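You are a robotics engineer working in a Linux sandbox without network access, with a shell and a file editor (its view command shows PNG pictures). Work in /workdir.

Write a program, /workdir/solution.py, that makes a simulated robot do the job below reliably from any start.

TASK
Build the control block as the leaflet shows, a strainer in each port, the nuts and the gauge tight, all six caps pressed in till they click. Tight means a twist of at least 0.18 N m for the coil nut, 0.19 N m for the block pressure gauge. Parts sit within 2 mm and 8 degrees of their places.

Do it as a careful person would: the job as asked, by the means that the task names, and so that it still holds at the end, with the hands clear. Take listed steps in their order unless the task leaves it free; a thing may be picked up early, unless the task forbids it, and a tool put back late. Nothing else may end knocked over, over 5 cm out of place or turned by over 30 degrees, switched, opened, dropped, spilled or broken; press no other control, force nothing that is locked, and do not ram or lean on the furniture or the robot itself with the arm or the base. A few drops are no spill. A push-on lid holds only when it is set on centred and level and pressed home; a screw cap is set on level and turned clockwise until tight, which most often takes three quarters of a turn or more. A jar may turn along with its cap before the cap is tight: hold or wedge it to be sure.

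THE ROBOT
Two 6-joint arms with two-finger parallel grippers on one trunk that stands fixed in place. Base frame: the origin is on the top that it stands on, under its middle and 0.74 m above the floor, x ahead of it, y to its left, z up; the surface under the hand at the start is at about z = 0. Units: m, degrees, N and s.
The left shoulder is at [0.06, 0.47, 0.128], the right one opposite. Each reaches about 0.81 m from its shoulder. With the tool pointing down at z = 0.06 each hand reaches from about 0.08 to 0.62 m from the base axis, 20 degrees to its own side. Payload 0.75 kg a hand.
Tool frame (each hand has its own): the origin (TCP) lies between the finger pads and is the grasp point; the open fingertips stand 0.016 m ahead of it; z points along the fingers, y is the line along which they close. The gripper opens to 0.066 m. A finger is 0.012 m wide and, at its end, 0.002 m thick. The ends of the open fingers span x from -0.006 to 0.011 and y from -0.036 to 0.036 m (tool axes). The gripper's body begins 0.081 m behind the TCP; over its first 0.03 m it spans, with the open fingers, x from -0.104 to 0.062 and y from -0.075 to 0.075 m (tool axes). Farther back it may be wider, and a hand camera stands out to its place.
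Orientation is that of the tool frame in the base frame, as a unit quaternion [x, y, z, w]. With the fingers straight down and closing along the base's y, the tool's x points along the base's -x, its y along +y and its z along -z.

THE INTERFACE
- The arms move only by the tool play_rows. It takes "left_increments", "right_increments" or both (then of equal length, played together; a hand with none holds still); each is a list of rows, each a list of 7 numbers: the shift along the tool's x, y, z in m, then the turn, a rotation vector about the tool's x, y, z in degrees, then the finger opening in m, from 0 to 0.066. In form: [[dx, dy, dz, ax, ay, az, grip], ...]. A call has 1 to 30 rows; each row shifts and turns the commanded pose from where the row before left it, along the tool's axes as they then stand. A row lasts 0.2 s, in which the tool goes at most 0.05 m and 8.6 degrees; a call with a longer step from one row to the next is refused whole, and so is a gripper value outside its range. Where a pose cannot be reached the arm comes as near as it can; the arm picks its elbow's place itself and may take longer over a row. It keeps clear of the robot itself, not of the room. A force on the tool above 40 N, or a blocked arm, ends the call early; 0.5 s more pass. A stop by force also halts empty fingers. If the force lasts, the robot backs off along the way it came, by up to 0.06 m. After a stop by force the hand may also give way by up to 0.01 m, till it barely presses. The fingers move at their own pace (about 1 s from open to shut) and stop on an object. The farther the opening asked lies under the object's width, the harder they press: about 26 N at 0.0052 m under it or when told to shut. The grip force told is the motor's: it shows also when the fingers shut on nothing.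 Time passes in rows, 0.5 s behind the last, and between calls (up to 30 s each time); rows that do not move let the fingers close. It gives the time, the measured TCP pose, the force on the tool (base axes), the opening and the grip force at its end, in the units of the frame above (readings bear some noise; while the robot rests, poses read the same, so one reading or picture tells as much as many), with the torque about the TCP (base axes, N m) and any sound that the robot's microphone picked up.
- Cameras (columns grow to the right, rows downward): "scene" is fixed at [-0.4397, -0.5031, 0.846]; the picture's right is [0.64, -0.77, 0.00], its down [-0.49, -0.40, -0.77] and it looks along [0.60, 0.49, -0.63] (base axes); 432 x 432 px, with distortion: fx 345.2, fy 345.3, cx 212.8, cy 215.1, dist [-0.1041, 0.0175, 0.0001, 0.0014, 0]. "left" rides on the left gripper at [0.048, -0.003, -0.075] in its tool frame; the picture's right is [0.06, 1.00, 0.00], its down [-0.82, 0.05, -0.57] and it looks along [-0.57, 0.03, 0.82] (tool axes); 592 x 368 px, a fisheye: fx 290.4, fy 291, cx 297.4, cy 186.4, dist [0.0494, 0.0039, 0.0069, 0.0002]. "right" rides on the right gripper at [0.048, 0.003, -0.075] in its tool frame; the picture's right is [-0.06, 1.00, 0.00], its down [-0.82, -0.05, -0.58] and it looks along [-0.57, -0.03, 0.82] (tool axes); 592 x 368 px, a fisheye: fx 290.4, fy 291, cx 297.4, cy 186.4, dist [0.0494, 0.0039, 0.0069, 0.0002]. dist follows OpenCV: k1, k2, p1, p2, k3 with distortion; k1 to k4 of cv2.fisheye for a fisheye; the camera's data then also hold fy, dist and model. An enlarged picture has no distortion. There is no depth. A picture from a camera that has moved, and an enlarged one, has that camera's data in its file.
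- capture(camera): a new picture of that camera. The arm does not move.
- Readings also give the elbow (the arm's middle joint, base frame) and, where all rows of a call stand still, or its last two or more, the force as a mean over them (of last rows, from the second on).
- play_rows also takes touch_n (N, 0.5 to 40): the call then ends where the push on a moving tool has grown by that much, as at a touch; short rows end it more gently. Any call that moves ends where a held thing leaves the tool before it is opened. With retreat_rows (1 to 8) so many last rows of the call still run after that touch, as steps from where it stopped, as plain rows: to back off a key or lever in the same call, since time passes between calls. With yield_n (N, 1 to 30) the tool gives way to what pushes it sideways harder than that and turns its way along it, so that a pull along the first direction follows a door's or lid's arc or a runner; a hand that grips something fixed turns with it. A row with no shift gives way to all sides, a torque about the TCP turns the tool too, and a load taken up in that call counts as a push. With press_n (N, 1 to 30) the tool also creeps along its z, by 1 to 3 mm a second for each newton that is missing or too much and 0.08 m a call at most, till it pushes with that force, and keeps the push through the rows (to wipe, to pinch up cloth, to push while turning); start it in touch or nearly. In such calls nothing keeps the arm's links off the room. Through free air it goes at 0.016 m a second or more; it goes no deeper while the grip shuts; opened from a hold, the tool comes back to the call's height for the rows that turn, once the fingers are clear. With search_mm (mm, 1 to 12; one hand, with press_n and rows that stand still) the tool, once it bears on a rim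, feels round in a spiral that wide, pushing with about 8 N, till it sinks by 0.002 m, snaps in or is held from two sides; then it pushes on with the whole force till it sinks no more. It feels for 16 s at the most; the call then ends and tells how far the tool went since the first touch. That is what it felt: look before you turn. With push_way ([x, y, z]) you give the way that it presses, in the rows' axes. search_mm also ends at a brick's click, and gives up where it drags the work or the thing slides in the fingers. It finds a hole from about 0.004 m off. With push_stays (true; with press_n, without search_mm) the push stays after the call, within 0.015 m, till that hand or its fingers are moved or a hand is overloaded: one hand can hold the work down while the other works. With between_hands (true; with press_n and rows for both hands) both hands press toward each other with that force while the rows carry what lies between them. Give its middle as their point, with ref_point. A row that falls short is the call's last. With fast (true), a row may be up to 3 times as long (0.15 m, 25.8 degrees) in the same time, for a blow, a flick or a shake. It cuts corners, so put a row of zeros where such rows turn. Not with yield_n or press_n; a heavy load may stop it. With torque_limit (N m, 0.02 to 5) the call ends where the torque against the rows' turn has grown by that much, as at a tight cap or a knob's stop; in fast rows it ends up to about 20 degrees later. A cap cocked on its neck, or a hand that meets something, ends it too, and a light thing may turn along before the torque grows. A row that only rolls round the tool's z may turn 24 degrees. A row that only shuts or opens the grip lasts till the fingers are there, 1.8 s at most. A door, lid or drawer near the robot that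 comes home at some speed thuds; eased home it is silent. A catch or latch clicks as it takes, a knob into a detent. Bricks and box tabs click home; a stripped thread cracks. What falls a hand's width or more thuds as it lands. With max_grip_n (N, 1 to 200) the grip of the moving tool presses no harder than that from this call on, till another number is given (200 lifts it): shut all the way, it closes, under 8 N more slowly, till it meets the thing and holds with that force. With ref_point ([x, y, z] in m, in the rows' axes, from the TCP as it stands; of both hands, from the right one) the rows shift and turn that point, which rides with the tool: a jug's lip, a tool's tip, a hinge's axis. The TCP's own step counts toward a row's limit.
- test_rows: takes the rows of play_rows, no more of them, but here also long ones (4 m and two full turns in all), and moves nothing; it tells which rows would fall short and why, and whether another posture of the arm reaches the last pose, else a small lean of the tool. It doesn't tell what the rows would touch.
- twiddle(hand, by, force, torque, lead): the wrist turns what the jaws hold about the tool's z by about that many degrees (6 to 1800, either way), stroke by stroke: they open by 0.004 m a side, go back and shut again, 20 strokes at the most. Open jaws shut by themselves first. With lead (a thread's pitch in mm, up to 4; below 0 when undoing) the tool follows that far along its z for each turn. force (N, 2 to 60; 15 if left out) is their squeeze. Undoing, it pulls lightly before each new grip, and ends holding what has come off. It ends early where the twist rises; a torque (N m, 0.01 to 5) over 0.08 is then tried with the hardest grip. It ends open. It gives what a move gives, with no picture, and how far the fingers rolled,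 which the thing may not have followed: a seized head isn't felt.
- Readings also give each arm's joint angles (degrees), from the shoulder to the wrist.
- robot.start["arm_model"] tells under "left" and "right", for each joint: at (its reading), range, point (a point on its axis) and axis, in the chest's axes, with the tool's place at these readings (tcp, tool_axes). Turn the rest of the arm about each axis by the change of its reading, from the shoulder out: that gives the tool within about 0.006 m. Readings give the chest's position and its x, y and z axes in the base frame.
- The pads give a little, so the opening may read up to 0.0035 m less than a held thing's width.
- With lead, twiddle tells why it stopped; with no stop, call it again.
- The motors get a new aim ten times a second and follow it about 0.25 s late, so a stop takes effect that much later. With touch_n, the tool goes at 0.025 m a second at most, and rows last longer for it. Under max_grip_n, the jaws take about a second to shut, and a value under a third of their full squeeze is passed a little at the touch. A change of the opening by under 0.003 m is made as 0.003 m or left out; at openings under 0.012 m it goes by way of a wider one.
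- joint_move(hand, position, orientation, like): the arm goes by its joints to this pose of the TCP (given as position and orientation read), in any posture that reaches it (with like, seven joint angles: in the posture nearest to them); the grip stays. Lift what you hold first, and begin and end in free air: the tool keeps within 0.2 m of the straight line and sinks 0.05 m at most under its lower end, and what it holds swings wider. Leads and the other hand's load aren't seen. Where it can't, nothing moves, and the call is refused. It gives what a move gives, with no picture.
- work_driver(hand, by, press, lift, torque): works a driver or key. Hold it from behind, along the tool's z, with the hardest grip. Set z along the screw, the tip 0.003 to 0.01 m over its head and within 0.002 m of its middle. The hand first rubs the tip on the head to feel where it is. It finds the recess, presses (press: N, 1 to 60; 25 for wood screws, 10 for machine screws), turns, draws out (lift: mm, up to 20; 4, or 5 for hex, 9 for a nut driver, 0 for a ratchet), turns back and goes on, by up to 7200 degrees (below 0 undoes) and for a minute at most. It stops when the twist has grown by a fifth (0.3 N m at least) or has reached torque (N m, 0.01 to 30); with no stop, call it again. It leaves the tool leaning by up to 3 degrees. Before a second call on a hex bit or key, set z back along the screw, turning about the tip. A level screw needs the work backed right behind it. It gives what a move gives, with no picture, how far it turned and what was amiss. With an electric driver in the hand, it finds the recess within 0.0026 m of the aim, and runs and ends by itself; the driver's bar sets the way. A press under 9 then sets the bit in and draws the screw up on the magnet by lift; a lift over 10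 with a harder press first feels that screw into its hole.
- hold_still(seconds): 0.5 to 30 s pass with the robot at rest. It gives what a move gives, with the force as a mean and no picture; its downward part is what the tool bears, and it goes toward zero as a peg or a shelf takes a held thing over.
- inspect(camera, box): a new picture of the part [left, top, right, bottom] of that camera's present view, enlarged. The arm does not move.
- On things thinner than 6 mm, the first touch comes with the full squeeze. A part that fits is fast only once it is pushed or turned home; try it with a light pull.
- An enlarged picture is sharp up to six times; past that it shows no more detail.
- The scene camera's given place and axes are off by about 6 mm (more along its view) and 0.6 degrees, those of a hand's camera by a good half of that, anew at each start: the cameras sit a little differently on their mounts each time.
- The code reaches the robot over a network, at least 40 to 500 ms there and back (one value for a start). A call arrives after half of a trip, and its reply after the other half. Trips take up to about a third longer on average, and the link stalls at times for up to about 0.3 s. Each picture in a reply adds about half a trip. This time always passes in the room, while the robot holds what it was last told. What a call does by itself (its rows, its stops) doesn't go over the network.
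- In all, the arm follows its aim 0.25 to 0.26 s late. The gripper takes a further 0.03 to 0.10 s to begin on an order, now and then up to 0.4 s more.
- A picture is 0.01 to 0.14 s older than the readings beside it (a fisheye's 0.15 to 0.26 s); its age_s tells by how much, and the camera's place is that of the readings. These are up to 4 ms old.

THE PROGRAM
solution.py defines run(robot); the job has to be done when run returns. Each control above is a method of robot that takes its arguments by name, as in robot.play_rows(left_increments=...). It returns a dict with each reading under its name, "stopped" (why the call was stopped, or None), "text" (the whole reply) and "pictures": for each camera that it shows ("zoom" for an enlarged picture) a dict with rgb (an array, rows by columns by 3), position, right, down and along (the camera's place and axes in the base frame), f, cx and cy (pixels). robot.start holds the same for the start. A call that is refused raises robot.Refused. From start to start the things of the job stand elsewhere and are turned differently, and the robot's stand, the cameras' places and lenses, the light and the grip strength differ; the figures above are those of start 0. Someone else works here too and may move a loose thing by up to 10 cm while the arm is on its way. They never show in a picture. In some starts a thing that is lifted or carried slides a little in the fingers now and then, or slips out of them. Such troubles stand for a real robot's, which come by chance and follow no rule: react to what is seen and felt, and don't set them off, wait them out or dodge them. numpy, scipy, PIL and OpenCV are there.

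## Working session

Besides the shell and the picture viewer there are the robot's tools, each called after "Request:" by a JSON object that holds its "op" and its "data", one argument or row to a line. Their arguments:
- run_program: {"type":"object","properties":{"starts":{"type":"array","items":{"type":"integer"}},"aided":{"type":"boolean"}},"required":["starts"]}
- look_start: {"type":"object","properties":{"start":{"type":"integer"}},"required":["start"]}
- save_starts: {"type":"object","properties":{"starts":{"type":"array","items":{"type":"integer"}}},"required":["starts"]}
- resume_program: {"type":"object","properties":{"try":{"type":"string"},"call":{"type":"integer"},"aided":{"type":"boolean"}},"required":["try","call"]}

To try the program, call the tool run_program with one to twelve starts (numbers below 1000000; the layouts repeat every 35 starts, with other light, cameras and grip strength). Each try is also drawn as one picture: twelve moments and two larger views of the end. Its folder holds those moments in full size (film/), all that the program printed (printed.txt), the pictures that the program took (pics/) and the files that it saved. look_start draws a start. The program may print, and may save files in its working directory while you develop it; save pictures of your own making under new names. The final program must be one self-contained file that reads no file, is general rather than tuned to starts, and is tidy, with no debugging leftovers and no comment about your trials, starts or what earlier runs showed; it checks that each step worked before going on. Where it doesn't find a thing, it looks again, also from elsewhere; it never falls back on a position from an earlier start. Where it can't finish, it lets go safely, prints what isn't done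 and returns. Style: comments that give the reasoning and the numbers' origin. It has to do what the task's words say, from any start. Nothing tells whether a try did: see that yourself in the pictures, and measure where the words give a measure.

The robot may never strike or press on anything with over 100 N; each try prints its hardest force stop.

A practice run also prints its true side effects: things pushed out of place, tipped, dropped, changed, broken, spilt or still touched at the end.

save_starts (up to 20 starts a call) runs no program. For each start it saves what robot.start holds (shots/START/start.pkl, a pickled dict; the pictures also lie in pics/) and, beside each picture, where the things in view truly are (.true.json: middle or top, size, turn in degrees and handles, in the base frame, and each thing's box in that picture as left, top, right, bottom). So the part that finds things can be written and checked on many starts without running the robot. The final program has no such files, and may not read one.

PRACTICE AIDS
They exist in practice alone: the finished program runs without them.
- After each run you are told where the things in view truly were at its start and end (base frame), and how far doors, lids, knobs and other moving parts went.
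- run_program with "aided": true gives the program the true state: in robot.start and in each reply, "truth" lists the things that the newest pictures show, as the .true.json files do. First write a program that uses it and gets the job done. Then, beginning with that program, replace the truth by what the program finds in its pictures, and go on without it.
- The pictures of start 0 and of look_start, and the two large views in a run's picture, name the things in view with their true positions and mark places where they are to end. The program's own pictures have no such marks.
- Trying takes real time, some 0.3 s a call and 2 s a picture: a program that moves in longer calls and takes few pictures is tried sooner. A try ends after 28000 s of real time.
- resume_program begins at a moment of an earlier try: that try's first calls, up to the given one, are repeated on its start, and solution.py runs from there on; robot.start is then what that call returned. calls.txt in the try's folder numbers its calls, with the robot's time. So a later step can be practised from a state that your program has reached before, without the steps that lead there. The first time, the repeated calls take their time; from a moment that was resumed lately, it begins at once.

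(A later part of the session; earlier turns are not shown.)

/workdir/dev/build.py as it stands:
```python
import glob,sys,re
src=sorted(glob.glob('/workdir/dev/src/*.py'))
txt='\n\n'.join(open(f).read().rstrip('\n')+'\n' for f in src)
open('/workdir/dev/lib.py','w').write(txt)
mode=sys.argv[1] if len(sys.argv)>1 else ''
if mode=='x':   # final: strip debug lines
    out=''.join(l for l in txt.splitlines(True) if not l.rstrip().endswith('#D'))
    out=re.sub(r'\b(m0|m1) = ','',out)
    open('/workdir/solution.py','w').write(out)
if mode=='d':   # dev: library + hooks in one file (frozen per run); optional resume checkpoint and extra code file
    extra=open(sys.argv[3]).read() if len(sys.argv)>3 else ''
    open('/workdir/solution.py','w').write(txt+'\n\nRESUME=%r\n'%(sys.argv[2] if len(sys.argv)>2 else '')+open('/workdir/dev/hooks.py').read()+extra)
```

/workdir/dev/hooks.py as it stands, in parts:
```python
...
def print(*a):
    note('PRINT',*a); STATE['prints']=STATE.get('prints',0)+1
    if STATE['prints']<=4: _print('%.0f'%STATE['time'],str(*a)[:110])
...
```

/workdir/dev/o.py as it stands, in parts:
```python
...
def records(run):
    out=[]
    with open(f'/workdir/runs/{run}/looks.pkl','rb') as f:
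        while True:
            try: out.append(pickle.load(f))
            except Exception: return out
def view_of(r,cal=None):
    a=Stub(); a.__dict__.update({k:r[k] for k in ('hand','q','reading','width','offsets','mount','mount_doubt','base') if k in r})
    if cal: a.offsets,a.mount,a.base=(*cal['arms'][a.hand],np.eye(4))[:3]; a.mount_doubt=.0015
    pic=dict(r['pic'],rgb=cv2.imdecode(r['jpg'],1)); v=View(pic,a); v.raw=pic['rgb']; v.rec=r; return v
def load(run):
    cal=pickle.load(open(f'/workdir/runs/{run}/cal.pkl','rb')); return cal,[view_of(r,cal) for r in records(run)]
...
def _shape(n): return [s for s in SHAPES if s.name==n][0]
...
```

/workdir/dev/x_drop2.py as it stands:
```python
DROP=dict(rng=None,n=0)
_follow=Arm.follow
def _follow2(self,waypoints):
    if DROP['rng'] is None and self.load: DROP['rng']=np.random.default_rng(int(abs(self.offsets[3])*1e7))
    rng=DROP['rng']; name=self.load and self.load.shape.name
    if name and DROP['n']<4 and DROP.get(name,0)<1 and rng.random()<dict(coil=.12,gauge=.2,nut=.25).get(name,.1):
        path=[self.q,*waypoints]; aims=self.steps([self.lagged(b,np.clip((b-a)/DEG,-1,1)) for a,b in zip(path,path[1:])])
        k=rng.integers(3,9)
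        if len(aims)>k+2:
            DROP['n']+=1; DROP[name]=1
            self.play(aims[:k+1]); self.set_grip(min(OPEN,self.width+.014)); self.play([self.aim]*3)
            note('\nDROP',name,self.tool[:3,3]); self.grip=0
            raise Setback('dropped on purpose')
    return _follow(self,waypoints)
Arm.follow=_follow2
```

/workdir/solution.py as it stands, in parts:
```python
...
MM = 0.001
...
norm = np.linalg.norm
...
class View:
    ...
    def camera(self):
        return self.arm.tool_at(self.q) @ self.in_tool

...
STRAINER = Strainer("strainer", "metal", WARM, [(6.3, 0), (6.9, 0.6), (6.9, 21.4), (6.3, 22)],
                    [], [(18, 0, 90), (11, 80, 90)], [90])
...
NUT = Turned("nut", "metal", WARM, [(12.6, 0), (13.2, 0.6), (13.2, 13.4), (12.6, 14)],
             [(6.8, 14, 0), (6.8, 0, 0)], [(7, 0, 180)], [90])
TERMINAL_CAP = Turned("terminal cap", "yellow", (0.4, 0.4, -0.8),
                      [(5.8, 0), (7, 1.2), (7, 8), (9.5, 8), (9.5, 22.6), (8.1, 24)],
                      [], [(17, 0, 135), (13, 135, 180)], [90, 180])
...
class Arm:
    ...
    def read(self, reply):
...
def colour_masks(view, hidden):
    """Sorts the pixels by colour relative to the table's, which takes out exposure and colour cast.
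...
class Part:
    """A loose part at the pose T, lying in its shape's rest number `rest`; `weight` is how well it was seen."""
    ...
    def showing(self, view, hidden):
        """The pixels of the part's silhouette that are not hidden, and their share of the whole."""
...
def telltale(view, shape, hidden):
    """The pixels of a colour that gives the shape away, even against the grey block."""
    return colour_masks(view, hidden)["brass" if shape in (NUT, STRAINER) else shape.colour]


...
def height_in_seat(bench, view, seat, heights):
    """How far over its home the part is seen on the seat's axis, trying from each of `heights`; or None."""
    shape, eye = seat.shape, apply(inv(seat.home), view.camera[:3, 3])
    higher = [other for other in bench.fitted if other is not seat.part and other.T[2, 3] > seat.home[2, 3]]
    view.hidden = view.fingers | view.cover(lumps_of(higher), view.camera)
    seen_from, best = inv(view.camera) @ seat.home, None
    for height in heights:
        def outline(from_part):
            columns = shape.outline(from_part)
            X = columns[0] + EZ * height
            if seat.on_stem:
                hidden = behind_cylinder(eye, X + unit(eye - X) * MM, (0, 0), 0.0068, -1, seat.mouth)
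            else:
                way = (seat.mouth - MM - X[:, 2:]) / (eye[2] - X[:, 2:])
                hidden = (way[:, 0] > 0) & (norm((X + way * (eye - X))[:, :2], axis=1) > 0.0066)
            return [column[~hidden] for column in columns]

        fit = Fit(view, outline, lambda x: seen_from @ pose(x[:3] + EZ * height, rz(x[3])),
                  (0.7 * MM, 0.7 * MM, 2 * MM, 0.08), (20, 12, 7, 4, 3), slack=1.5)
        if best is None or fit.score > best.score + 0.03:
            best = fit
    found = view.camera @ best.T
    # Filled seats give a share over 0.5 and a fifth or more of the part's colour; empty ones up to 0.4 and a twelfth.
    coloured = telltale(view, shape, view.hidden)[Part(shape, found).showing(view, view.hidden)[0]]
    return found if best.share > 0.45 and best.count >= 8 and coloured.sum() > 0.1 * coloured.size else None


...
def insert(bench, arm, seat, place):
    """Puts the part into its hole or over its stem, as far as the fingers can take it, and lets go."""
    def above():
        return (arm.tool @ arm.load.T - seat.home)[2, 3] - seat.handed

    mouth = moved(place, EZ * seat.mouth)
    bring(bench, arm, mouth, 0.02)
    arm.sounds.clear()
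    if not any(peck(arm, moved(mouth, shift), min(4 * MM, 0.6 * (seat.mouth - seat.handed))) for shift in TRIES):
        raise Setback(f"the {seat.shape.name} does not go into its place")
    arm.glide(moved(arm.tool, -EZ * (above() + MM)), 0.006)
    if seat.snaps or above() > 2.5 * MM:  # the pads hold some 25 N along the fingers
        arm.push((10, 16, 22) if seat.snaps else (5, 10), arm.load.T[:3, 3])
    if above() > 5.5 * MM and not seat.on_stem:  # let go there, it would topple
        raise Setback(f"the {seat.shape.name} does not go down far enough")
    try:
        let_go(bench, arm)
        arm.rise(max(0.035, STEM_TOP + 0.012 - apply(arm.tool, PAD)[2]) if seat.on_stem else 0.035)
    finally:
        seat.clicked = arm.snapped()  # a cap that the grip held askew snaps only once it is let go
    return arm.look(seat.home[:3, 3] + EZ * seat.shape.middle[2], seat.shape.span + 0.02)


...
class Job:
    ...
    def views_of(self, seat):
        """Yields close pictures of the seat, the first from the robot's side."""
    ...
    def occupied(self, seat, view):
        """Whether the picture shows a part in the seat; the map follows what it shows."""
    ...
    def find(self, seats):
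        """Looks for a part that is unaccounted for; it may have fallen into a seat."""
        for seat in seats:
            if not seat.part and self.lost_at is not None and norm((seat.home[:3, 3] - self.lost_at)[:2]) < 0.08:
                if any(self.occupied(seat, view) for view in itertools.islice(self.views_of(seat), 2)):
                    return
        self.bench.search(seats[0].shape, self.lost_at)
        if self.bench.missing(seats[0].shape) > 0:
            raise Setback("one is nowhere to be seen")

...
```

View /workdir/tmp/a.png

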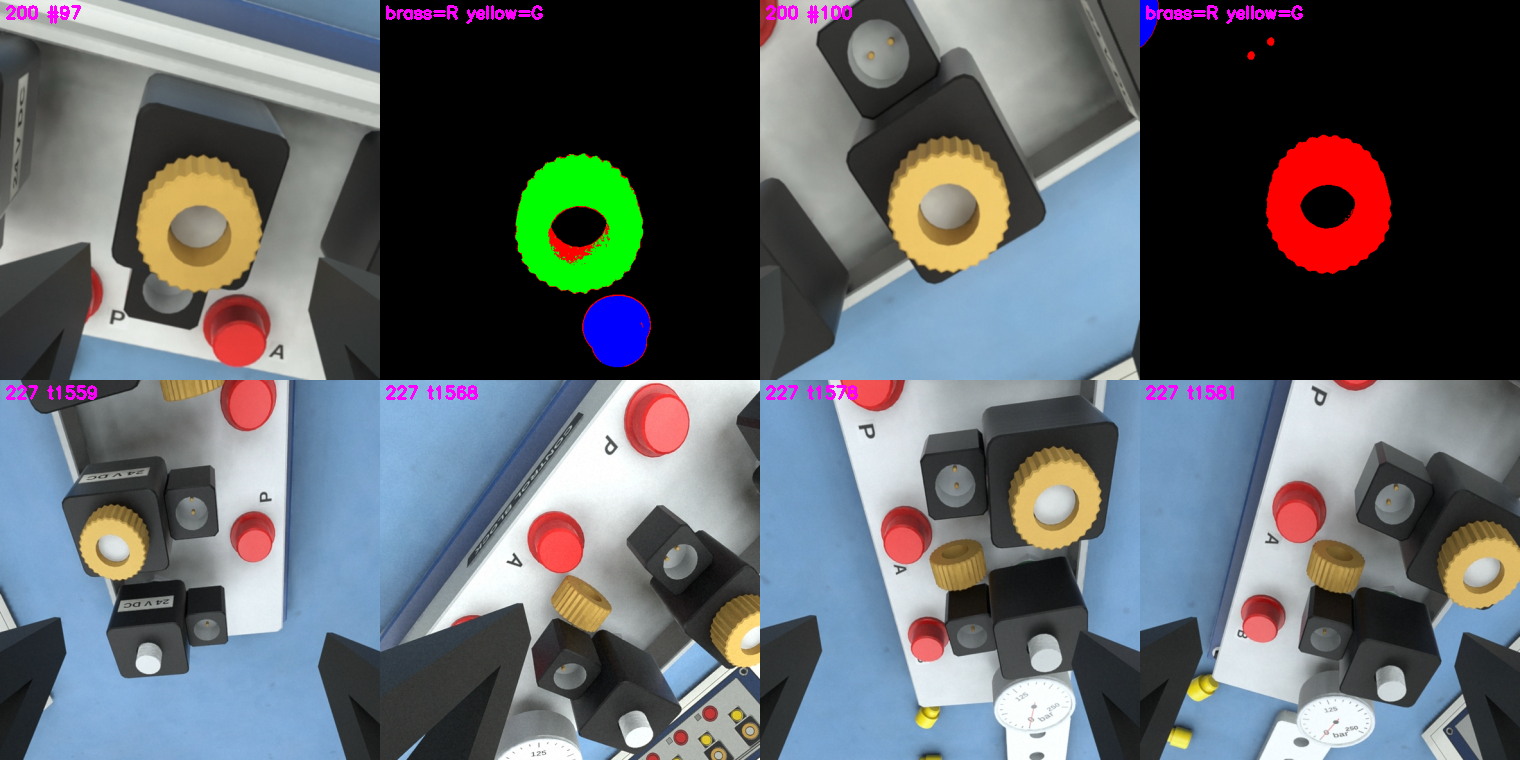

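```bash
cd /workdir && python3 - <<'EOF'
import glob,re,collections,numpy as np
D=collections.defaultdict(list);cnt=collections.defaultdict(collections.Counter);multi=[]
for f in sorted(glob.glob('runs/0*/log.txt')):
    if int(f[5:8])<27: continue
    cur=None;P=[]
    for l in open(f):
        w=l.split()
        if len(w)<2: continue
        if w[1]=='PICK': cur=w[2]+(w[3] if w[3]=='cap' else ''); P=[]
        if w[1]=='peck': P.append([[float(x) for x in g.split()] for g in re.findall(r'\[(.*?)\]',l)])
        if w[1]=='down':
            D[cur].append((P[-1][-1][2],float(w[-1]))); cnt[cur][len(P)]+=1
            if cur=='nut' and len(P)>1: multi.append((f[5:-8],w[0],[p[-1][2] for p in P],w[-1]))
            P=[]
for k in D: print(k,sorted(cnt[k].items()),np.percentile([d[0] for d in D[k]],[1,10,50,90,99]).round(1),np.percentile([d[1] for d in D[k]],[1,10,50,90,99]).round(1))
for m in multi: print(m)
EOF
```

```text
strainer [(1, 143), (2, 9), (4, 1), (10, 1)] [-8.8 -7.1 -6.3 -4.3 -4. ] [-1.2 -0.1  1.5  2.7  3.8]
portcap [(1, 137), (2, 11), (4, 4), (5, 1)] [-7.4 -7.  -6.4 -4.3 -4.1] [-0.   0.6  0.9  1.3  1.5]
gauge [(1, 51)] [-6.6 -6.  -4.  -2.8 -2.4] [-2.8 -2.4 -1.1 -0.2  1.1]
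spacer [(1, 143), (2, 5), (4, 2)] [-8.8 -7.5 -6.1 -4.3 -4. ] [-2.1 -1.5 -1.1 -0.3  1.9]
coil [(1, 151)] [-9.2 -7.9 -5.8 -4.2 -4. ] [-1.8 -1.4 -0.9  1.6  4.8]
nut [(1, 163)] [-4.4 -4.  -3.5 -2.8 -2.4] [-2.5 -0.1  0.5  1.   1.2]
terminalcap [(1, 134), (2, 10), (3, 1), (4, 6), (5, 1), (7, 1)] [-8.2 -7.3 -6.5 -4.5 -4.1] [-1.2 -0.7 -0.1  0.3  2. ]
```

```bash
cd /workdir && python3 - <<'EOF'
import sys
sys.path.insert(0,'dev'); from ed import sub
sub('80','min(4 * MM, 0.6 * (seat.mouth - seat.handed))','min(4 * MM, (seat.mouth - seat.handed) / 2)')
sub('80','''    # Filled seats give a share over 0.5 and a fifth or more of the part's colour; empty ones up to 0.4 and a twelfth.
    coloured = telltale(view, shape, view.hidden)[Part(shape, found).showing(view, view.hidden)[0]]
''','''    masks = colour_masks(view, view.hidden)
    # With so little table in the picture to compare with, brass and yellow may pass for each other.
    coloured = masks["brass"] | masks["yellow"] if shape in (STRAINER, NUT, TERMINAL_CAP) else masks[shape.colour]
    coloured = coloured[Part(shape, found).showing(view, view.hidden)[0]]
    # Filled seats give a share over 0.5 and a fifth or more of the part's colour; empty ones up to 0.4 and a twelfth.
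''')
sub('90','''            if not seat.part and self.lost_at is not None and norm((seat.home[:3, 3] - self.lost_at)[:2]) < 0.08:
                if any(self.occupied(seat, view) for view in itertools.islice(self.views_of(seat), 2)):
                    return
''','''            near = self.lost_at is not None and norm((seat.home[:3, 3] - self.lost_at)[:2]) < 0.08
            if not seat.part and (near or seat is self.seat):
                if any(self.occupied(seat, view) for view in itertools.islice(self.views_of(seat), 2)):
                    return
''')
EOF
python3 dev/build.py x && python3 dev/lint.py solution.py && cp solution.py tmp/solution_v10.py && rm -rf dev/src_v10 && cp -r dev/src dev/src_v10
cd dev; python3 - <<'EOF'
# every logged seat check of the last batch: colour share by the old and the new rule, against the fit's share
from o import *
import o,re,collections
rows=collections.defaultdict(list)
for d in sorted(glob.glob('/workdir/runs/039_*')):
    run=d.split('/')[-1]; R=records(run); F={}
    with open(d+'/fits.pkl','rb') as f:
        while True:
            try: i,tag,name,T=pickle.load(f); F[i]=(tag,name,T)
            except Exception: break
    S={int(a):float(b) for a,b in re.findall(r'seat#(\d+) \d+/([\d.]+)',open(d+'/log.txt').read())}
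    for i,(tag,name,T) in F.items():
        if tag!='seat' or name not in('strainer','nut','terminal cap') or (run.endswith(('200','227')) and i>150): continue
        v=view_of(R[i]); sh=o._shape(name); m=colour_masks(v,v.fingers); px=Part(sh,v.camera@T).showing(v,v.fingers)[0]
        if px.sum()==0: continue
        old=m['yellow' if name=='terminal cap' else 'brass'][px].mean(); new=(m['brass']|m['yellow'])[px].mean()
        rows[name].append((S[i],old,new))
for k,a in rows.items():
    a=np.array(a); f=a[:,0]>.45
    print(k,'filled',f.sum(),'old min %.2f new min %.2f'%(a[f,1].min(),a[f,2].min()),'| empty',(~f).sum(),(~f).any() and 'share max %.2f old max %.2f new max %.2f'%tuple(a[~f].max(0)))
EOF
cd ..; sed -e 's/dict(coil=.12,gauge=.2,nut=.25).get(name,.1)/dict(coil=.12,gauge=.25,nut=.12).get(name,.16)/' dev/x_drop2.py > dev/x_drop3.py; python3 dev/build.py d "" dev/x_drop3.py
```

```text
strainer filled 36 old min 0.15 new min 0.15 | empty 2 share max 0.31 old max 0.22 new max 0.22
nut filled 76 old min 0.02 new min 0.81 | empty 6 share max 0.09 old max 0.00 new max 0.00
terminal cap filled 32 old min 0.96 new min 0.98 | empty 0 False
```

Request:
{"op": "run_program", "data": {
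  "starts": [201,204,207,210,213,216,219,222,225,228,231,234],
  "aided": true
}}

```text
start 201: the program ran to its end; ended at 2433 s after 1479 calls; force stops 0; side effects: none; picture: runs/040_start201/film.png
truly, at the start (base frame, m): coil spacer middle [0.36, 0.299, 0.005], turned 145.0 degrees; valve coil middle [0.179, 0.155, 0.022], turned 26.0 degrees; port strainer middle [0.434, -0.102, 0.011], turned -4.0 degrees; coil spacer middle [0.285, 0.256, 0.005], turned 131.0 degrees; valve coil middle [0.089, 0.246, 0.022], turned 153.0 degrees; port strainer middle [0.504, -0.243, 0.011], turned 16.0 degrees; coil spacer middle [0.422, 0.054, 0.005], turned -11.0 degrees; valve coil middle [0.544, 0.345, 0.022], turned -45.0 degrees; port strainer middle [0.565, -0.215, 0.011], turned -123.0 degrees; coil nut middle [0.336, 0.378, 0.007], turned 161.0 degrees; terminal cap middle [0.428, 0.006, 0.01], turned -64.0 degrees; block port cap middle [0.274, -0.161, 0.012], turned 119.0 degrees; coil nut middle [0.548, 0.451, 0.007], turned -124.0 degrees; terminal cap middle [0.466, -0.238, 0.01], turned -165.0 degrees; block port cap middle [0.077, -0.234, 0.012], turned 48.0 degrees; coil nut middle [0.245, 0.322, 0.007], turned -22.0 degrees
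truly, at the end (base frame, m): coil spacer middle [0.345, 0.1, 0.07], turned 91.0 degrees; valve coil middle [0.333, 0.101, 0.096], turned -95.0 degrees; port strainer middle [0.284, 0.132, 0.036], turned -7.0 degrees; coil spacer middle [0.345, 0.035, 0.07], turned 41.0 degrees; valve coil middle [0.333, 0.035, 0.096], turned -90.0 degrees; port strainer middle [0.284, 0.003, 0.036], turned -146.0 degrees; coil spacer middle [0.345, 0.165, 0.07], turned 118.0 degrees; valve coil middle [0.334, 0.165, 0.096], turned -90.0 degrees; coil nut middle [0.345, 0.035, 0.125], turned 100.0 degrees; terminal cap middle [0.313, 0.035, 0.106], turned -122.0 degrees; block port cap middle [0.284, 0.067, 0.061], turned 138.0 degrees; coil nut middle [0.345, 0.165, 0.125], turned 100.0 degrees; terminal cap middle [0.313, 0.103, 0.106], turned 23.0 degrees; block port cap middle [0.284, 0.003, 0.061], turned -111.0 degrees; coil nut middle [0.345, 0.1, 0.125], turned 96.0 degrees; terminal cap middle [0.314, 0.165, 0.106], turned -180.0 degrees
202 strainer: dropped on purpose
502 port cap: dropped on purpose
518 port cap: the port cap is not as it was seen before
584 gauge: dropped on purpose
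done [3, 3, 1, 3, 3, 3, 3] setbacks 7 sim 2433 real 2485 cpu 131

start 204: the program ran to its end; ended at 1799 s after 1170 calls; force stops 0; side effects: none; picture: runs/040_start204/film.png
truly, at the start (base frame, m): coil spacer middle [0.167, -0.054, 0.005], turned 98.0 degrees; valve coil middle [0.428, 0.071, 0.022], turned 175.0 degrees; port strainer middle [0.186, -0.179, 0.011], turned 4.0 degrees; coil spacer middle [0.115, 0.17, 0.005], turned 16.0 degrees; valve coil middle [0.256, 0.192, 0.022], turned -167.0 degrees; port strainer middle [0.238, -0.112, 0.011], turned 12.0 degrees; coil spacer middle [0.138, 0.088, 0.005], turned -127.0 degrees; valve coil middle [0.237, 0.394, 0.022], turned 151.0 degrees; port strainer middle [0.296, -0.273, 0.011], turned 86.0 degrees; coil nut middle [0.118, 0.352, 0.007], turned -171.0 degrees; terminal cap middle [0.148, -0.275, 0.01], turned -15.0 degrees; block port cap middle [0.217, -0.488, 0.012], turned -170.0 degrees; coil nut middle [0.395, 0.335, 0.007], turned -149.0 degrees; terminal cap middle [0.446, -0.098, 0.01], turned -164.0 degrees; block port cap middle [0.442, -0.187, 0.012], turned 107.0 degrees; coil nut middle [0.348, 0.146, 0.007], turned 89.0 degrees
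truly, at the end (base frame, m): coil spacer middle [0.345, -0.066, 0.07], turned 88.0 degrees; valve coil middle [0.334, 0.065, 0.096], turned -90.0 degrees; port strainer middle [0.284, -0.032, 0.036], turned -27.0 degrees; coil spacer middle [0.345, 0.0, 0.07], turned -99.0 degrees; valve coil middle [0.333, -0.065, 0.096], turned -90.0 degrees; port strainer middle [0.284, -0.097, 0.036], turned -178.0 degrees; coil spacer middle [0.345, 0.065, 0.07], turned 73.0 degrees; valve coil middle [0.334, 0.0, 0.096], turned -90.0 degrees; port strainer middle [0.284, 0.033, 0.036], turned 161.0 degrees; coil nut middle [0.345, -0.065, 0.125], turned 93.0 degrees; terminal cap middle [0.314, 0.0, 0.106], turned -77.0 degrees; block port cap middle [0.284, -0.033, 0.061], turned 131.0 degrees; coil nut middle [0.345, 0.065, 0.125], turned -11.0 degrees; terminal cap middle [0.313, -0.064, 0.106], turned -16.0 degrees; block port cap middle [0.284, 0.032, 0.061], turned 59.0 degrees; coil nut middle [0.345, 0.0, 0.125], turned -177.0 degrees
205 strainer: dropped on purpose
609 spacer: dropped on purpose
1055 nut: the hand does not get to its place
1059 nut: the nut has slid in the fingers
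done [3, 3, 1, 3, 3, 3, 3] setbacks 9 sim 1799 real 1880 cpu 95

start 207: the program ran to its end; ended at 1898 s after 1015 calls; force stops 0; side effects: none; picture: runs/040_start207/film.png
truly, at the start (base frame, m): coil spacer middle [0.334, 0.311, 0.005], turned 27.0 degrees; valve coil middle [0.249, 0.265, 0.022], turned -166.0 degrees; port strainer middle [0.321, -0.251, 0.011], turned -118.0 degrees; coil spacer middle [0.187, 0.079, 0.005], turned -128.0 degrees; valve coil middle [0.248, 0.129, 0.022], turned 1.0 degrees; port strainer middle [0.094, -0.086, 0.011], turned -60.0 degrees; coil spacer middle [0.006, 0.177, 0.005], turned -79.0 degrees; valve coil middle [0.14, 0.338, 0.022], turned -111.0 degrees; port strainer middle [0.131, -0.081, 0.011], turned -177.0 degrees; coil nut middle [0.145, -0.21, 0.007], turned -119.0 degrees; terminal cap middle [0.22, -0.42, 0.01], turned -118.0 degrees; block port cap middle [0.349, -0.105, 0.012], turned 29.0 degrees; coil nut middle [0.402, 0.232, 0.007], turned -157.0 degrees; terminal cap middle [0.11, -0.315, 0.01], turned 75.0 degrees; block port cap middle [0.173, -0.275, 0.012], turned -150.0 degrees; coil nut middle [0.353, 0.036, 0.007], turned 178.0 degrees
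truly, at the end (base frame, m): coil spacer middle [0.295, 0.015, 0.07], turned -82.0 degrees; valve coil middle [0.284, -0.05, 0.096], turned -91.0 degrees; port strainer middle [0.234, -0.148, 0.036], turned -102.0 degrees; coil spacer middle [0.295, -0.115, 0.07], turned 72.0 degrees; valve coil middle [0.284, -0.115, 0.096], turned -90.0 degrees; port strainer middle [0.234, -0.083, 0.036], turned -56.0 degrees; coil spacer middle [0.295, -0.05, 0.07], turned 162.0 degrees; valve coil middle [0.284, 0.015, 0.096], turned -90.0 degrees; port strainer middle [0.234, -0.018, 0.036], turned 8.0 degrees; coil nut middle [0.295, -0.115, 0.125], turned -30.0 degrees; terminal cap middle [0.264, 0.015, 0.106], turned -164.0 degrees; block port cap middle [0.234, -0.018, 0.061], turned -110.0 degrees; coil nut middle [0.295, 0.015, 0.125], turned -115.0 degrees; terminal cap middle [0.264, -0.049, 0.106], turned -48.0 degrees; block port cap middle [0.234, -0.083, 0.061], turned 58.0 degrees; coil nut middle [0.295, -0.05, 0.125], turned -88.0 degrees
1332 nut: stopped in row 8 (left hand): the held thing left the tool; the commanded pose is now the measured one
done [3, 3, 1, 3, 3, 3, 3] setbacks 1 sim 1898 real 1884 cpu 86

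start 210: the program ran to its end; ended at 1838 s after 1124 calls; force stops 0; side effects: none; picture: runs/040_start210/film.png
truly, at the start (base frame, m): coil spacer middle [0.184, 0.102, 0.005], turned 27.0 degrees; valve coil middle [0.425, 0.115, 0.022], turned -122.0 degrees; port strainer middle [0.266, -0.265, 0.011], turned -142.0 degrees; coil spacer middle [0.276, 0.356, 0.005], turned -27.0 degrees; valve coil middle [0.43, 0.314, 0.022], turned 60.0 degrees; port strainer middle [0.159, -0.19, 0.011], turned 44.0 degrees; coil spacer middle [0.091, 0.331, 0.005], turned 29.0 degrees; valve coil middle [0.316, 0.483, 0.022], turned -22.0 degrees; port strainer middle [0.272, -0.313, 0.011], turned -31.0 degrees; coil nut middle [0.235, 0.102, 0.007], turned -87.0 degrees; terminal cap middle [0.223, -0.315, 0.01], turned 178.0 degrees; block port cap middle [0.079, 0.051, 0.012], turned -49.0 degrees; coil nut middle [0.056, 0.22, 0.007], turned 105.0 degrees; terminal cap middle [0.142, 0.018, 0.01], turned -8.0 degrees; block port cap middle [0.245, -0.18, 0.012], turned 159.0 degrees; coil nut middle [0.153, 0.279, 0.007], turned 60.0 degrees
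truly, at the end (base frame, m): coil spacer middle [0.345, 0.115, 0.07], turned -143.0 degrees; valve coil middle [0.333, -0.014, 0.096], turned -90.0 degrees; port strainer middle [0.284, 0.082, 0.036], turned 169.0 degrees; coil spacer middle [0.345, 0.05, 0.07], turned 174.0 degrees; valve coil middle [0.333, 0.115, 0.096], turned -90.0 degrees; port strainer middle [0.284, -0.048, 0.036], turned 175.0 degrees; coil spacer middle [0.345, -0.015, 0.07], turned -60.0 degrees; valve coil middle [0.334, 0.05, 0.096], turned -91.0 degrees; port strainer middle [0.284, 0.018, 0.036], turned -147.0 degrees; coil nut middle [0.345, -0.015, 0.125], turned 153.0 degrees; terminal cap middle [0.313, 0.115, 0.106], turned -98.0 degrees; block port cap middle [0.284, -0.048, 0.061], turned 100.0 degrees; coil nut middle [0.345, 0.05, 0.125], turned -103.0 degrees; terminal cap middle [0.314, 0.05, 0.106], turned -10.0 degrees; block port cap middle [0.284, 0.017, 0.061], turned 19.0 degrees; coil nut middle [0.345, 0.115, 0.125], turned -149.0 degrees
226 strainer: the strainer is not as it was seen before
404 port cap: dropped on purpose
714 spacer: dropped on purpose
1732 terminal cap: dropped on purpose
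done [3, 3, 1, 3, 3, 3, 3] setbacks 4 sim 1838 real 1920 cpu 105

start 213: the program ran to its end; ended at 2023 s after 1175 calls; force stops 0; side effects: none; picture: runs/040_start213/film.png
truly, at the start (base frame, m): coil spacer middle [0.425, 0.348, 0.005], turned 159.0 degrees; valve coil middle [0.311, 0.299, 0.022], turned 111.0 degrees; port strainer middle [0.474, -0.332, 0.011], turned 5.0 degrees; coil spacer middle [0.161, 0.11, 0.005], turned 71.0 degrees; valve coil middle [0.48, 0.443, 0.022], turned 73.0 degrees; port strainer middle [0.07, -0.336, 0.011], turned -84.0 degrees; coil spacer middle [0.332, 0.388, 0.005], turned 145.0 degrees; valve coil middle [0.332, 0.554, 0.022], turned 137.0 degrees; port strainer middle [0.403, 0.114, 0.011], turned 44.0 degrees; coil nut middle [0.399, 0.164, 0.007], turned 38.0 degrees; terminal cap middle [0.279, -0.388, 0.01], turned -23.0 degrees; block port cap middle [0.435, 0.009, 0.012], turned -101.0 degrees; coil nut middle [0.234, 0.126, 0.007], turned -120.0 degrees; terminal cap middle [0.08, 0.142, 0.01], turned 111.0 degrees; block port cap middle [0.175, -0.027, 0.012], turned 56.0 degrees; coil nut middle [0.141, 0.256, 0.007], turned -126.0 degrees
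truly, at the end (base frame, m): coil spacer middle [0.345, 0.1, 0.07], turned -61.0 degrees; valve coil middle [0.333, 0.035, 0.096], turned -90.0 degrees; coil spacer middle [0.346, 0.165, 0.07], turned -59.0 degrees; valve coil middle [0.334, 0.1, 0.096], turned -91.0 degrees; coil spacer middle [0.345, 0.034, 0.07], turned -34.0 degrees; valve coil middle [0.333, 0.166, 0.096], turned -91.0 degrees; port strainer middle [0.284, 0.133, 0.036], turned 102.0 degrees; coil nut middle [0.345, 0.035, 0.125], turned -133.0 degrees; terminal cap middle [0.314, 0.1, 0.106], turned 170.0 degrees; block port cap middle [0.284, 0.002, 0.061], turned -40.0 degrees; coil nut middle [0.345, 0.165, 0.125], turned -2.0 degrees; terminal cap middle [0.313, 0.035, 0.106], turned 113.0 degrees; block port cap middle [0.284, 0.067, 0.061], turned 146.0 degrees; coil nut middle [0.345, 0.1, 0.125], turned 124.0 degrees; terminal cap middle [0.313, 0.166, 0.106], turned -29.0 degrees; block port cap middle [0.284, 0.132, 0.061], turned 96.0 degrees
234 strainer: the strainer is not as it was seen before
822 spacer: dropped on purpose
1207 nut: dropped on purpose
1869 terminal cap: dropped on purpose
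done [3, 3, 1, 3, 3, 3, 3] setbacks 4 sim 2023 real 2041 cpu 106

start 216: the program ran to its end; ended at 2365 s after 1182 calls; force stops 0; side effects: none; picture: runs/040_start216/film.png
truly, at the start (base frame, m): coil spacer middle [0.09, 0.04, 0.005], turned 89.0 degrees; valve coil middle [0.21, 0.117, 0.022], turned -142.0 degrees; port strainer middle [0.225, -0.26, 0.011], turned 130.0 degrees; coil spacer middle [0.119, 0.339, 0.005], turned -31.0 degrees; valve coil middle [0.413, 0.383, 0.022], turned 43.0 degrees; port strainer middle [0.244, -0.116, 0.011], turned 130.0 degrees; coil spacer middle [0.216, 0.2, 0.005], turned -155.0 degrees; valve coil middle [0.311, 0.419, 0.022], turned 93.0 degrees; port strainer middle [0.163, -0.308, 0.011], turned 128.0 degrees; coil nut middle [0.405, 0.106, 0.007], turned 157.0 degrees; terminal cap middle [0.4, 0.055, 0.009], turned -70.0 degrees; block port cap middle [0.198, -0.092, 0.012], turned 163.0 degrees; coil nut middle [0.249, 0.273, 0.007], turned 75.0 degrees; terminal cap middle [0.177, -0.005, 0.01], turned -106.0 degrees; block port cap middle [0.085, -0.17, 0.012], turned 8.0 degrees; coil nut middle [0.24, 0.406, 0.007], turned -137.0 degrees
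truly, at the end (base frame, m): valve coil middle [0.333, 0.035, 0.096], turned -90.0 degrees; port strainer middle [0.284, 0.068, 0.036], turned 159.0 degrees; coil spacer middle [0.345, 0.165, 0.07], turned 178.0 degrees; valve coil middle [0.333, 0.101, 0.096], turned -94.0 degrees; port strainer middle [0.284, 0.133, 0.036], turned -150.0 degrees; coil spacer middle [0.346, 0.035, 0.07], turned -34.0 degrees; valve coil middle [0.334, 0.165, 0.096], turned -90.0 degrees; coil nut middle [0.345, 0.1, 0.125], turned -9.0 degrees; terminal cap middle [0.313, 0.103, 0.106], turned -57.0 degrees; block port cap middle [0.284, 0.132, 0.061], turned 102.0 degrees; coil nut middle [0.345, 0.035, 0.125], turned 96.0 degrees; terminal cap middle [0.314, 0.166, 0.106], turned -171.0 degrees; block port cap middle [0.284, 0.002, 0.061], turned -72.0 degrees; coil nut middle [0.345, 0.165, 0.125], turned 104.0 degrees; terminal cap middle [0.313, 0.035, 0.106], turned 105.0 degrees; block port cap middle [0.284, 0.067, 0.061], turned 24.0 degrees
445 port cap: dropped on purpose
796 spacer: dropped on purpose
1058 coil: dropped on purpose
2076 terminal cap: dropped on purpose
done [3, 3, 1, 3, 3, 3, 3] setbacks 4 sim 2365 real 2268 cpu 122

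start 219: the program ran to its end; ended at 1745 s after 1039 calls; force stops 0; side effects: none; picture: runs/040_start219/film.png
truly, at the start (base frame, m): coil spacer middle [0.241, 0.223, 0.005], turned 162.0 degrees; valve coil middle [0.468, 0.3, 0.022], turned 2.0 degrees; port strainer middle [0.439, -0.008, 0.011], turned 6.0 degrees; coil spacer middle [0.168, 0.079, 0.005], turned -96.0 degrees; valve coil middle [0.298, 0.343, 0.022], turned -180.0 degrees; port strainer middle [0.433, -0.102, 0.011], turned 123.0 degrees; coil spacer middle [0.029, 0.146, 0.005], turned 25.0 degrees; valve coil middle [0.352, 0.25, 0.022], turned 134.0 degrees; port strainer middle [0.255, -0.247, 0.011], turned 179.0 degrees; coil nut middle [0.249, 0.424, 0.007], turned 93.0 degrees; terminal cap middle [0.489, -0.347, 0.01], turned 99.0 degrees; block port cap middle [0.154, 0.008, 0.012], turned -145.0 degrees; coil nut middle [0.126, 0.284, 0.007], turned -174.0 degrees; terminal cap middle [0.128, -0.264, 0.01], turned 114.0 degrees; block port cap middle [0.219, -0.361, 0.012], turned -117.0 degrees; coil nut middle [0.084, 0.111, 0.007], turned -117.0 degrees
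truly, at the end (base frame, m): coil spacer middle [0.345, 0.065, 0.07], turned 126.0 degrees; valve coil middle [0.333, -0.065, 0.096], turned -90.0 degrees; port strainer middle [0.284, -0.098, 0.036], turned 122.0 degrees; coil spacer middle [0.345, -0.065, 0.07], turned -9.0 degrees; valve coil middle [0.333, 0.065, 0.096], turned -90.0 degrees; port strainer middle [0.284, 0.033, 0.036], turned 128.0 degrees; valve coil middle [0.334, 0.0, 0.096], turned -90.0 degrees; coil nut middle [0.345, 0.065, 0.125], turned -17.0 degrees; terminal cap middle [0.314, 0.001, 0.106], turned -28.0 degrees; block port cap middle [0.284, -0.033, 0.061], turned -105.0 degrees; coil nut middle [0.345, 0.0, 0.125], turned 13.0 degrees; terminal cap middle [0.313, -0.065, 0.106], turned -7.0 degrees; block port cap middle [0.284, 0.032, 0.061], turned 59.0 degrees; coil nut middle [0.345, -0.065, 0.125], turned 25.0 degrees; terminal cap middle [0.313, 0.065, 0.106], turned -43.0 degrees; block port cap middle [0.284, -0.098, 0.061], turned 83.0 degrees
349 port cap: the port cap has slid in the fingers
705 coil: the coil is not as it was seen before
1024 nut: dropped on purpose
done [3, 3, 1, 3, 3, 3, 3] setbacks 3 sim 1745 real 1839 cpu 86

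start 222: the program ran to its end; ended at 1734 s after 956 calls; force stops 0; side effects: none; picture: runs/040_start222/film.png
truly, at the start (base frame, m): coil spacer middle [0.26, 0.384, 0.005], turned 38.0 degrees; valve coil middle [0.073, 0.164, 0.022], turned 84.0 degrees; port strainer middle [0.223, -0.071, 0.011], turned 75.0 degrees; coil spacer middle [0.145, 0.296, 0.005], turned 64.0 degrees; valve coil middle [0.114, 0.053, 0.022], turned -64.0 degrees; port strainer middle [0.199, 0.1, 0.011], turned -66.0 degrees; coil spacer middle [0.238, 0.284, 0.005], turned -92.0 degrees; valve coil middle [0.354, 0.464, 0.022], turned 48.0 degrees; port strainer middle [0.532, -0.298, 0.011], turned -96.0 degrees; coil nut middle [0.321, 0.25, 0.007], turned -143.0 degrees; terminal cap middle [0.184, -0.206, 0.01], turned -180.0 degrees; block port cap middle [0.443, 0.101, 0.012], turned -27.0 degrees; coil nut middle [0.336, 0.303, 0.007], turned 15.0 degrees; terminal cap middle [0.234, -0.218, 0.01], turned 105.0 degrees; block port cap middle [0.139, -0.228, 0.012], turned -109.0 degrees; coil nut middle [0.173, 0.217, 0.007], turned 3.0 degrees
truly, at the end (base frame, m): coil spacer middle [0.345, 0.035, 0.07], turned 138.0 degrees; valve coil middle [0.333, 0.1, 0.096], turned -90.0 degrees; port strainer middle [0.284, 0.133, 0.036], turned -14.0 degrees; coil spacer middle [0.345, 0.165, 0.07], turned 84.0 degrees; valve coil middle [0.334, 0.035, 0.096], turned -90.0 degrees; port strainer middle [0.284, 0.067, 0.036], turned -31.0 degrees; coil spacer middle [0.345, 0.1, 0.07], turned 58.0 degrees; valve coil middle [0.334, 0.165, 0.096], turned -90.0 degrees; coil nut middle [0.345, 0.165, 0.125], turned 151.0 degrees; terminal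 cap middle [0.313, 0.1, 0.106], turned -99.0 degrees; block port cap middle [0.284, 0.067, 0.061], turned -56.0 degrees; coil nut middle [0.345, 0.035, 0.125], turned 129.0 degrees; terminal cap middle [0.314, 0.035, 0.106], turned 23.0 degrees; block port cap middle [0.284, 0.002, 0.061], turned 2.0 degrees; coil nut middle [0.345, 0.1, 0.125], turned 58.0 degrees; terminal cap middle [0.314, 0.165, 0.106], turned -59.0 degrees
done [3, 3, 1, 3, 3, 3, 3] setbacks 0 sim 1734 real 1790 cpu 77

start 225: the program ran to its end; ended at 1900 s after 1163 calls; force stops 0; side effects: none; picture: runs/040_start225/film.png
truly, at the start (base frame, m): coil spacer middle [0.084, 0.236, 0.005], turned 27.0 degrees; valve coil middle [0.303, 0.389, 0.022], turned 34.0 degrees; port strainer middle [0.139, -0.319, 0.011], turned 179.0 degrees; coil spacer middle [0.424, 0.14, 0.005], turned 2.0 degrees; valve coil middle [0.46, 0.386, 0.022], turned 136.0 degrees; port strainer middle [0.242, 0.003, 0.011], turned -88.0 degrees; coil spacer middle [0.484, 0.514, 0.005], turned -158.0 degrees; valve coil middle [0.218, 0.544, 0.022], turned -73.0 degrees; port strainer middle [0.195, -0.245, 0.011], turned 0.0 degrees; coil nut middle [0.423, 0.302, 0.007], turned -49.0 degrees; terminal cap middle [0.197, 0.058, 0.01], turned -76.0 degrees; block port cap middle [0.404, -0.074, 0.012], turned 154.0 degrees; coil nut middle [0.32, 0.318, 0.007], turned -20.0 degrees; terminal cap middle [0.075, 0.016, 0.01], turned 161.0 degrees; block port cap middle [0.448, -0.187, 0.012], turned -37.0 degrees; coil nut middle [0.259, 0.459, 0.007], turned 178.0 degrees
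truly, at the end (base frame, m): coil spacer middle [0.345, 0.165, 0.07], turned 66.0 degrees; valve coil middle [0.333, 0.035, 0.096], turned -90.0 degrees; port strainer middle [0.284, 0.068, 0.036], turned -30.0 degrees; coil spacer middle [0.346, 0.035, 0.07], turned 142.0 degrees; valve coil middle [0.334, 0.165, 0.096], turned -90.0 degrees; port strainer middle [0.284, 0.132, 0.036], turned 167.0 degrees; valve coil middle [0.334, 0.1, 0.096], turned -90.0 degrees; port strainer middle [0.284, 0.002, 0.036], turned 147.0 degrees; coil nut middle [0.345, 0.035, 0.125], turned 18.0 degrees; terminal cap middle [0.314, 0.165, 0.106], turned -41.0 degrees; block port cap middle [0.284, 0.002, 0.061], turned 13.0 degrees; coil nut middle [0.345, 0.165, 0.125], turned -33.0 degrees; terminal cap middle [0.314, 0.1, 0.106], turned -99.0 degrees; block port cap middle [0.284, 0.132, 0.061], turned -122.0 degrees; coil nut middle [0.345, 0.1, 0.125], turned -93.0 degrees; terminal cap middle [0.313, 0.035, 0.106], turned -18.0 degrees
320 port cap: dropped on purpose
508 port cap: the port cap is not as it was seen before
801 spacer: dropped on purpose
1671 terminal cap: dropped on purpose
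done [3, 3, 1, 3, 3, 3, 3] setbacks 4 sim 1900 real 1942 cpu 101

start 228: the program ran to its end; ended at 1630 s after 987 calls; force stops 0; side effects: none; picture: runs/040_start228/film.png
truly, at the start (base frame, m): coil spacer middle [0.266, 0.245, 0.005], turned -66.0 degrees; valve coil middle [0.188, 0.098, 0.022], turned -38.0 degrees; port strainer middle [0.44, 0.045, 0.011], turned 64.0 degrees; coil spacer middle [0.455, 0.45, 0.005], turned -117.0 degrees; valve coil middle [0.246, 0.359, 0.022], turned -18.0 degrees; port strainer middle [0.427, 0.087, 0.011], turned -23.0 degrees; coil spacer middle [0.443, 0.209, 0.005], turned -158.0 degrees; valve coil middle [0.361, 0.487, 0.022], turned -102.0 degrees; port strainer middle [0.03, -0.123, 0.011], turned 149.0 degrees; coil nut middle [0.359, 0.222, 0.007], turned 106.0 degrees; terminal cap middle [0.406, -0.105, 0.01], turned 167.0 degrees; block port cap middle [0.234, -0.331, 0.012], turned -113.0 degrees; coil nut middle [0.39, 0.312, 0.007], turned 0.0 degrees; terminal cap middle [0.433, -0.219, 0.01], turned 140.0 degrees; block port cap middle [0.137, -0.013, 0.012], turned -83.0 degrees; coil nut middle [0.314, 0.363, 0.007], turned 172.0 degrees
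truly, at the end (base frame, m): coil spacer middle [0.345, 0.05, 0.07], turned -166.0 degrees; valve coil middle [0.334, -0.015, 0.096], turned -90.0 degrees; port strainer middle [0.284, 0.018, 0.036], turned -166.0 degrees; coil spacer middle [0.345, 0.115, 0.07], turned 32.0 degrees; valve coil middle [0.334, 0.115, 0.096], turned -90.0 degrees; port strainer middle [0.284, 0.083, 0.036], turned 38.0 degrees; coil spacer middle [0.345, -0.015, 0.07], turned 133.0 degrees; valve coil middle [0.334, 0.05, 0.096], turned -90.0 degrees; coil nut middle [0.345, 0.05, 0.125], turned -175.0 degrees; terminal cap middle [0.314, 0.05, 0.106], turned 165.0 degrees; block port cap middle [0.284, -0.047, 0.061], turned 107.0 degrees; coil nut middle [0.345, 0.115, 0.125], turned 49.0 degrees; terminal cap middle [0.314, -0.015, 0.106], turned -26.0 degrees; block port cap middle [0.284, 0.082, 0.061], turned -107.0 degrees; coil nut middle [0.345, -0.015, 0.125], turned 179.0 degrees; terminal cap middle [0.314, 0.116, 0.106], turned -19.0 degrees
395 port cap: the port cap is not as it was seen before
398 port cap: the port cap is not as it was seen before
done [3, 3, 1, 3, 3, 3, 3] setbacks 2 sim 1630 real 1716 cpu 91

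start 231: the program ran to its end; ended at 2397 s after 1457 calls; force stops 0; side effects: none; picture: runs/040_start231/film.png
truly, at the start (base frame, m): coil spacer middle [0.231, -0.085, 0.005], turned -159.0 degrees; valve coil middle [0.485, 0.288, 0.022], turned 170.0 degrees; port strainer middle [0.227, -0.222, 0.011], turned 29.0 degrees; coil spacer middle [0.15, -0.075, 0.005], turned -92.0 degrees; valve coil middle [0.011, 0.176, 0.022], turned 33.0 degrees; port strainer middle [0.179, -0.284, 0.011], turned -40.0 degrees; coil spacer middle [0.266, 0.174, 0.005], turned -15.0 degrees; valve coil middle [0.495, 0.389, 0.022], turned 32.0 degrees; port strainer middle [0.212, -0.35, 0.011], turned 38.0 degrees; coil nut middle [0.418, 0.158, 0.007], turned 127.0 degrees; terminal cap middle [0.19, -0.403, 0.01], turned 89.0 degrees; block port cap middle [0.114, -0.221, 0.012], turned 61.0 degrees; coil nut middle [0.366, 0.329, 0.007], turned 120.0 degrees; terminal cap middle [0.285, -0.231, 0.01], turned 170.0 degrees; block port cap middle [0.214, -0.019, 0.012], turned -119.0 degrees; coil nut middle [0.157, 0.231, 0.007], turned 56.0 degrees
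truly, at the end (base frame, m): coil spacer middle [0.345, 0.0, 0.07], turned -149.0 degrees; valve coil middle [0.334, 0.065, 0.096], turned -90.0 degrees; port strainer middle [0.284, -0.098, 0.036], turned -37.0 degrees; coil spacer middle [0.345, -0.065, 0.07], turned 108.0 degrees; valve coil middle [0.334, 0.0, 0.096], turned -90.0 degrees; port strainer middle [0.284, -0.033, 0.036], turned -167.0 degrees; coil spacer middle [0.345, 0.065, 0.07], turned 75.0 degrees; valve coil middle [0.334, -0.065, 0.096], turned -90.0 degrees; port strainer middle [0.284, 0.032, 0.036], turned -22.0 degrees; coil nut middle [0.345, 0.065, 0.125], turned -64.0 degrees; terminal cap middle [0.314, -0.065, 0.106], turned 43.0 degrees; block port cap middle [0.284, -0.098, 0.061], turned -89.0 degrees; coil nut middle [0.345, -0.065, 0.125], turned 134.0 degrees; terminal cap middle [0.314, 0.0, 0.106], turned -98.0 degrees; block port cap middle [0.284, -0.033, 0.061], turned -68.0 degrees; coil nut middle [0.345, 0.0, 0.125], turned -143.0 degrees
363 port cap: the port cap is not as it was seen before
389 port cap: dropped on purpose
856 coil: dropped on purpose
1074 nut: dropped on purpose
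done [3, 3, 1, 3, 3, 3, 3] setbacks 6 sim 2397 real 2402 cpu 128

start 234: the program ran to its end; ended at 1989 s after 1157 calls; force stops 0; side effects: none; picture: runs/040_start234/film.png
truly, at the start (base frame, m): coil spacer middle [0.204, -0.028, 0.005], turned 114.0 degrees; valve coil middle [0.404, -0.029, 0.022], turned -166.0 degrees; port strainer middle [0.398, -0.162, 0.011], turned 95.0 degrees; coil spacer middle [0.397, 0.355, 0.005], turned -163.0 degrees; valve coil middle [0.212, 0.182, 0.022], turned 101.0 degrees; port strainer middle [0.088, -0.094, 0.011], turned 161.0 degrees; coil spacer middle [0.51, 0.375, 0.005], turned -44.0 degrees; valve coil middle [0.083, 0.301, 0.022], turned -6.0 degrees; port strainer middle [0.171, -0.218, 0.011], turned 104.0 degrees; coil nut middle [0.188, -0.086, 0.007], turned -87.0 degrees; terminal cap middle [0.21, -0.321, 0.01], turned -14.0 degrees; block port cap middle [0.231, 0.078, 0.012], turned -150.0 degrees; coil nut middle [0.338, 0.24, 0.007], turned 47.0 degrees; terminal cap middle [0.398, -0.109, 0.01], turned 133.0 degrees; block port cap middle [0.206, -0.14, 0.012], turned -167.0 degrees; coil nut middle [0.326, 0.456, 0.007], turned -178.0 degrees
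truly, at the end (base frame, m): coil spacer middle [0.345, -0.065, 0.07], turned 40.0 degrees; valve coil middle [0.334, -0.065, 0.096], turned -90.0 degrees; port strainer middle [0.284, -0.097, 0.036], turned -146.0 degrees; coil spacer middle [0.345, 0.0, 0.07], turned 107.0 degrees; valve coil middle [0.333, 0.065, 0.096], turned -90.0 degrees; port strainer middle [0.284, 0.032, 0.036], turned -149.0 degrees; valve coil middle [0.334, -0.001, 0.096], turned -90.0 degrees; port strainer middle [0.284, -0.033, 0.036], turned -161.0 degrees; coil nut middle [0.345, -0.065, 0.125], turned -20.0 degrees; terminal cap middle [0.314, -0.001, 0.106], turned -64.0 degrees; block port cap middle [0.284, 0.032, 0.061], turned 100.0 degrees; coil nut middle [0.345, 0.0, 0.125], turned -48.0 degrees; terminal cap middle [0.313, 0.065, 0.106], turned 163.0 degrees; block port cap middle [0.284, -0.098, 0.061], turned 54.0 degrees; coil nut middle [0.345, 0.065, 0.125], turned 173.0 degrees; terminal cap middle [0.314, -0.065, 0.106], turned -142.0 degrees
213 strainer: dropped on purpose
406 port cap: dropped on purpose
796 spacer: dropped on purpose
1024 coil: dropped on purpose
done [3, 3, 1, 3, 3, 3, 3] setbacks 5 sim 1989 real 2009 cpu 107
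```

```bash
cd /workdir && python3 dev/build.py x && cmp solution.py tmp/solution_v10.py && echo same; python3 dev/lint.py solution.py; wc solution.py; ls runs | tail -20
```

```text
same
  2261  15096 114776 solution.py
039_start212
039_start215
039_start218
039_start221
039_start224
039_start227
039_start230
039_start233
040_start201
040_start204
040_start207
040_start210
040_start213
040_start216
040_start219
040_start222
040_start225
040_start228
040_start231
040_start234
```

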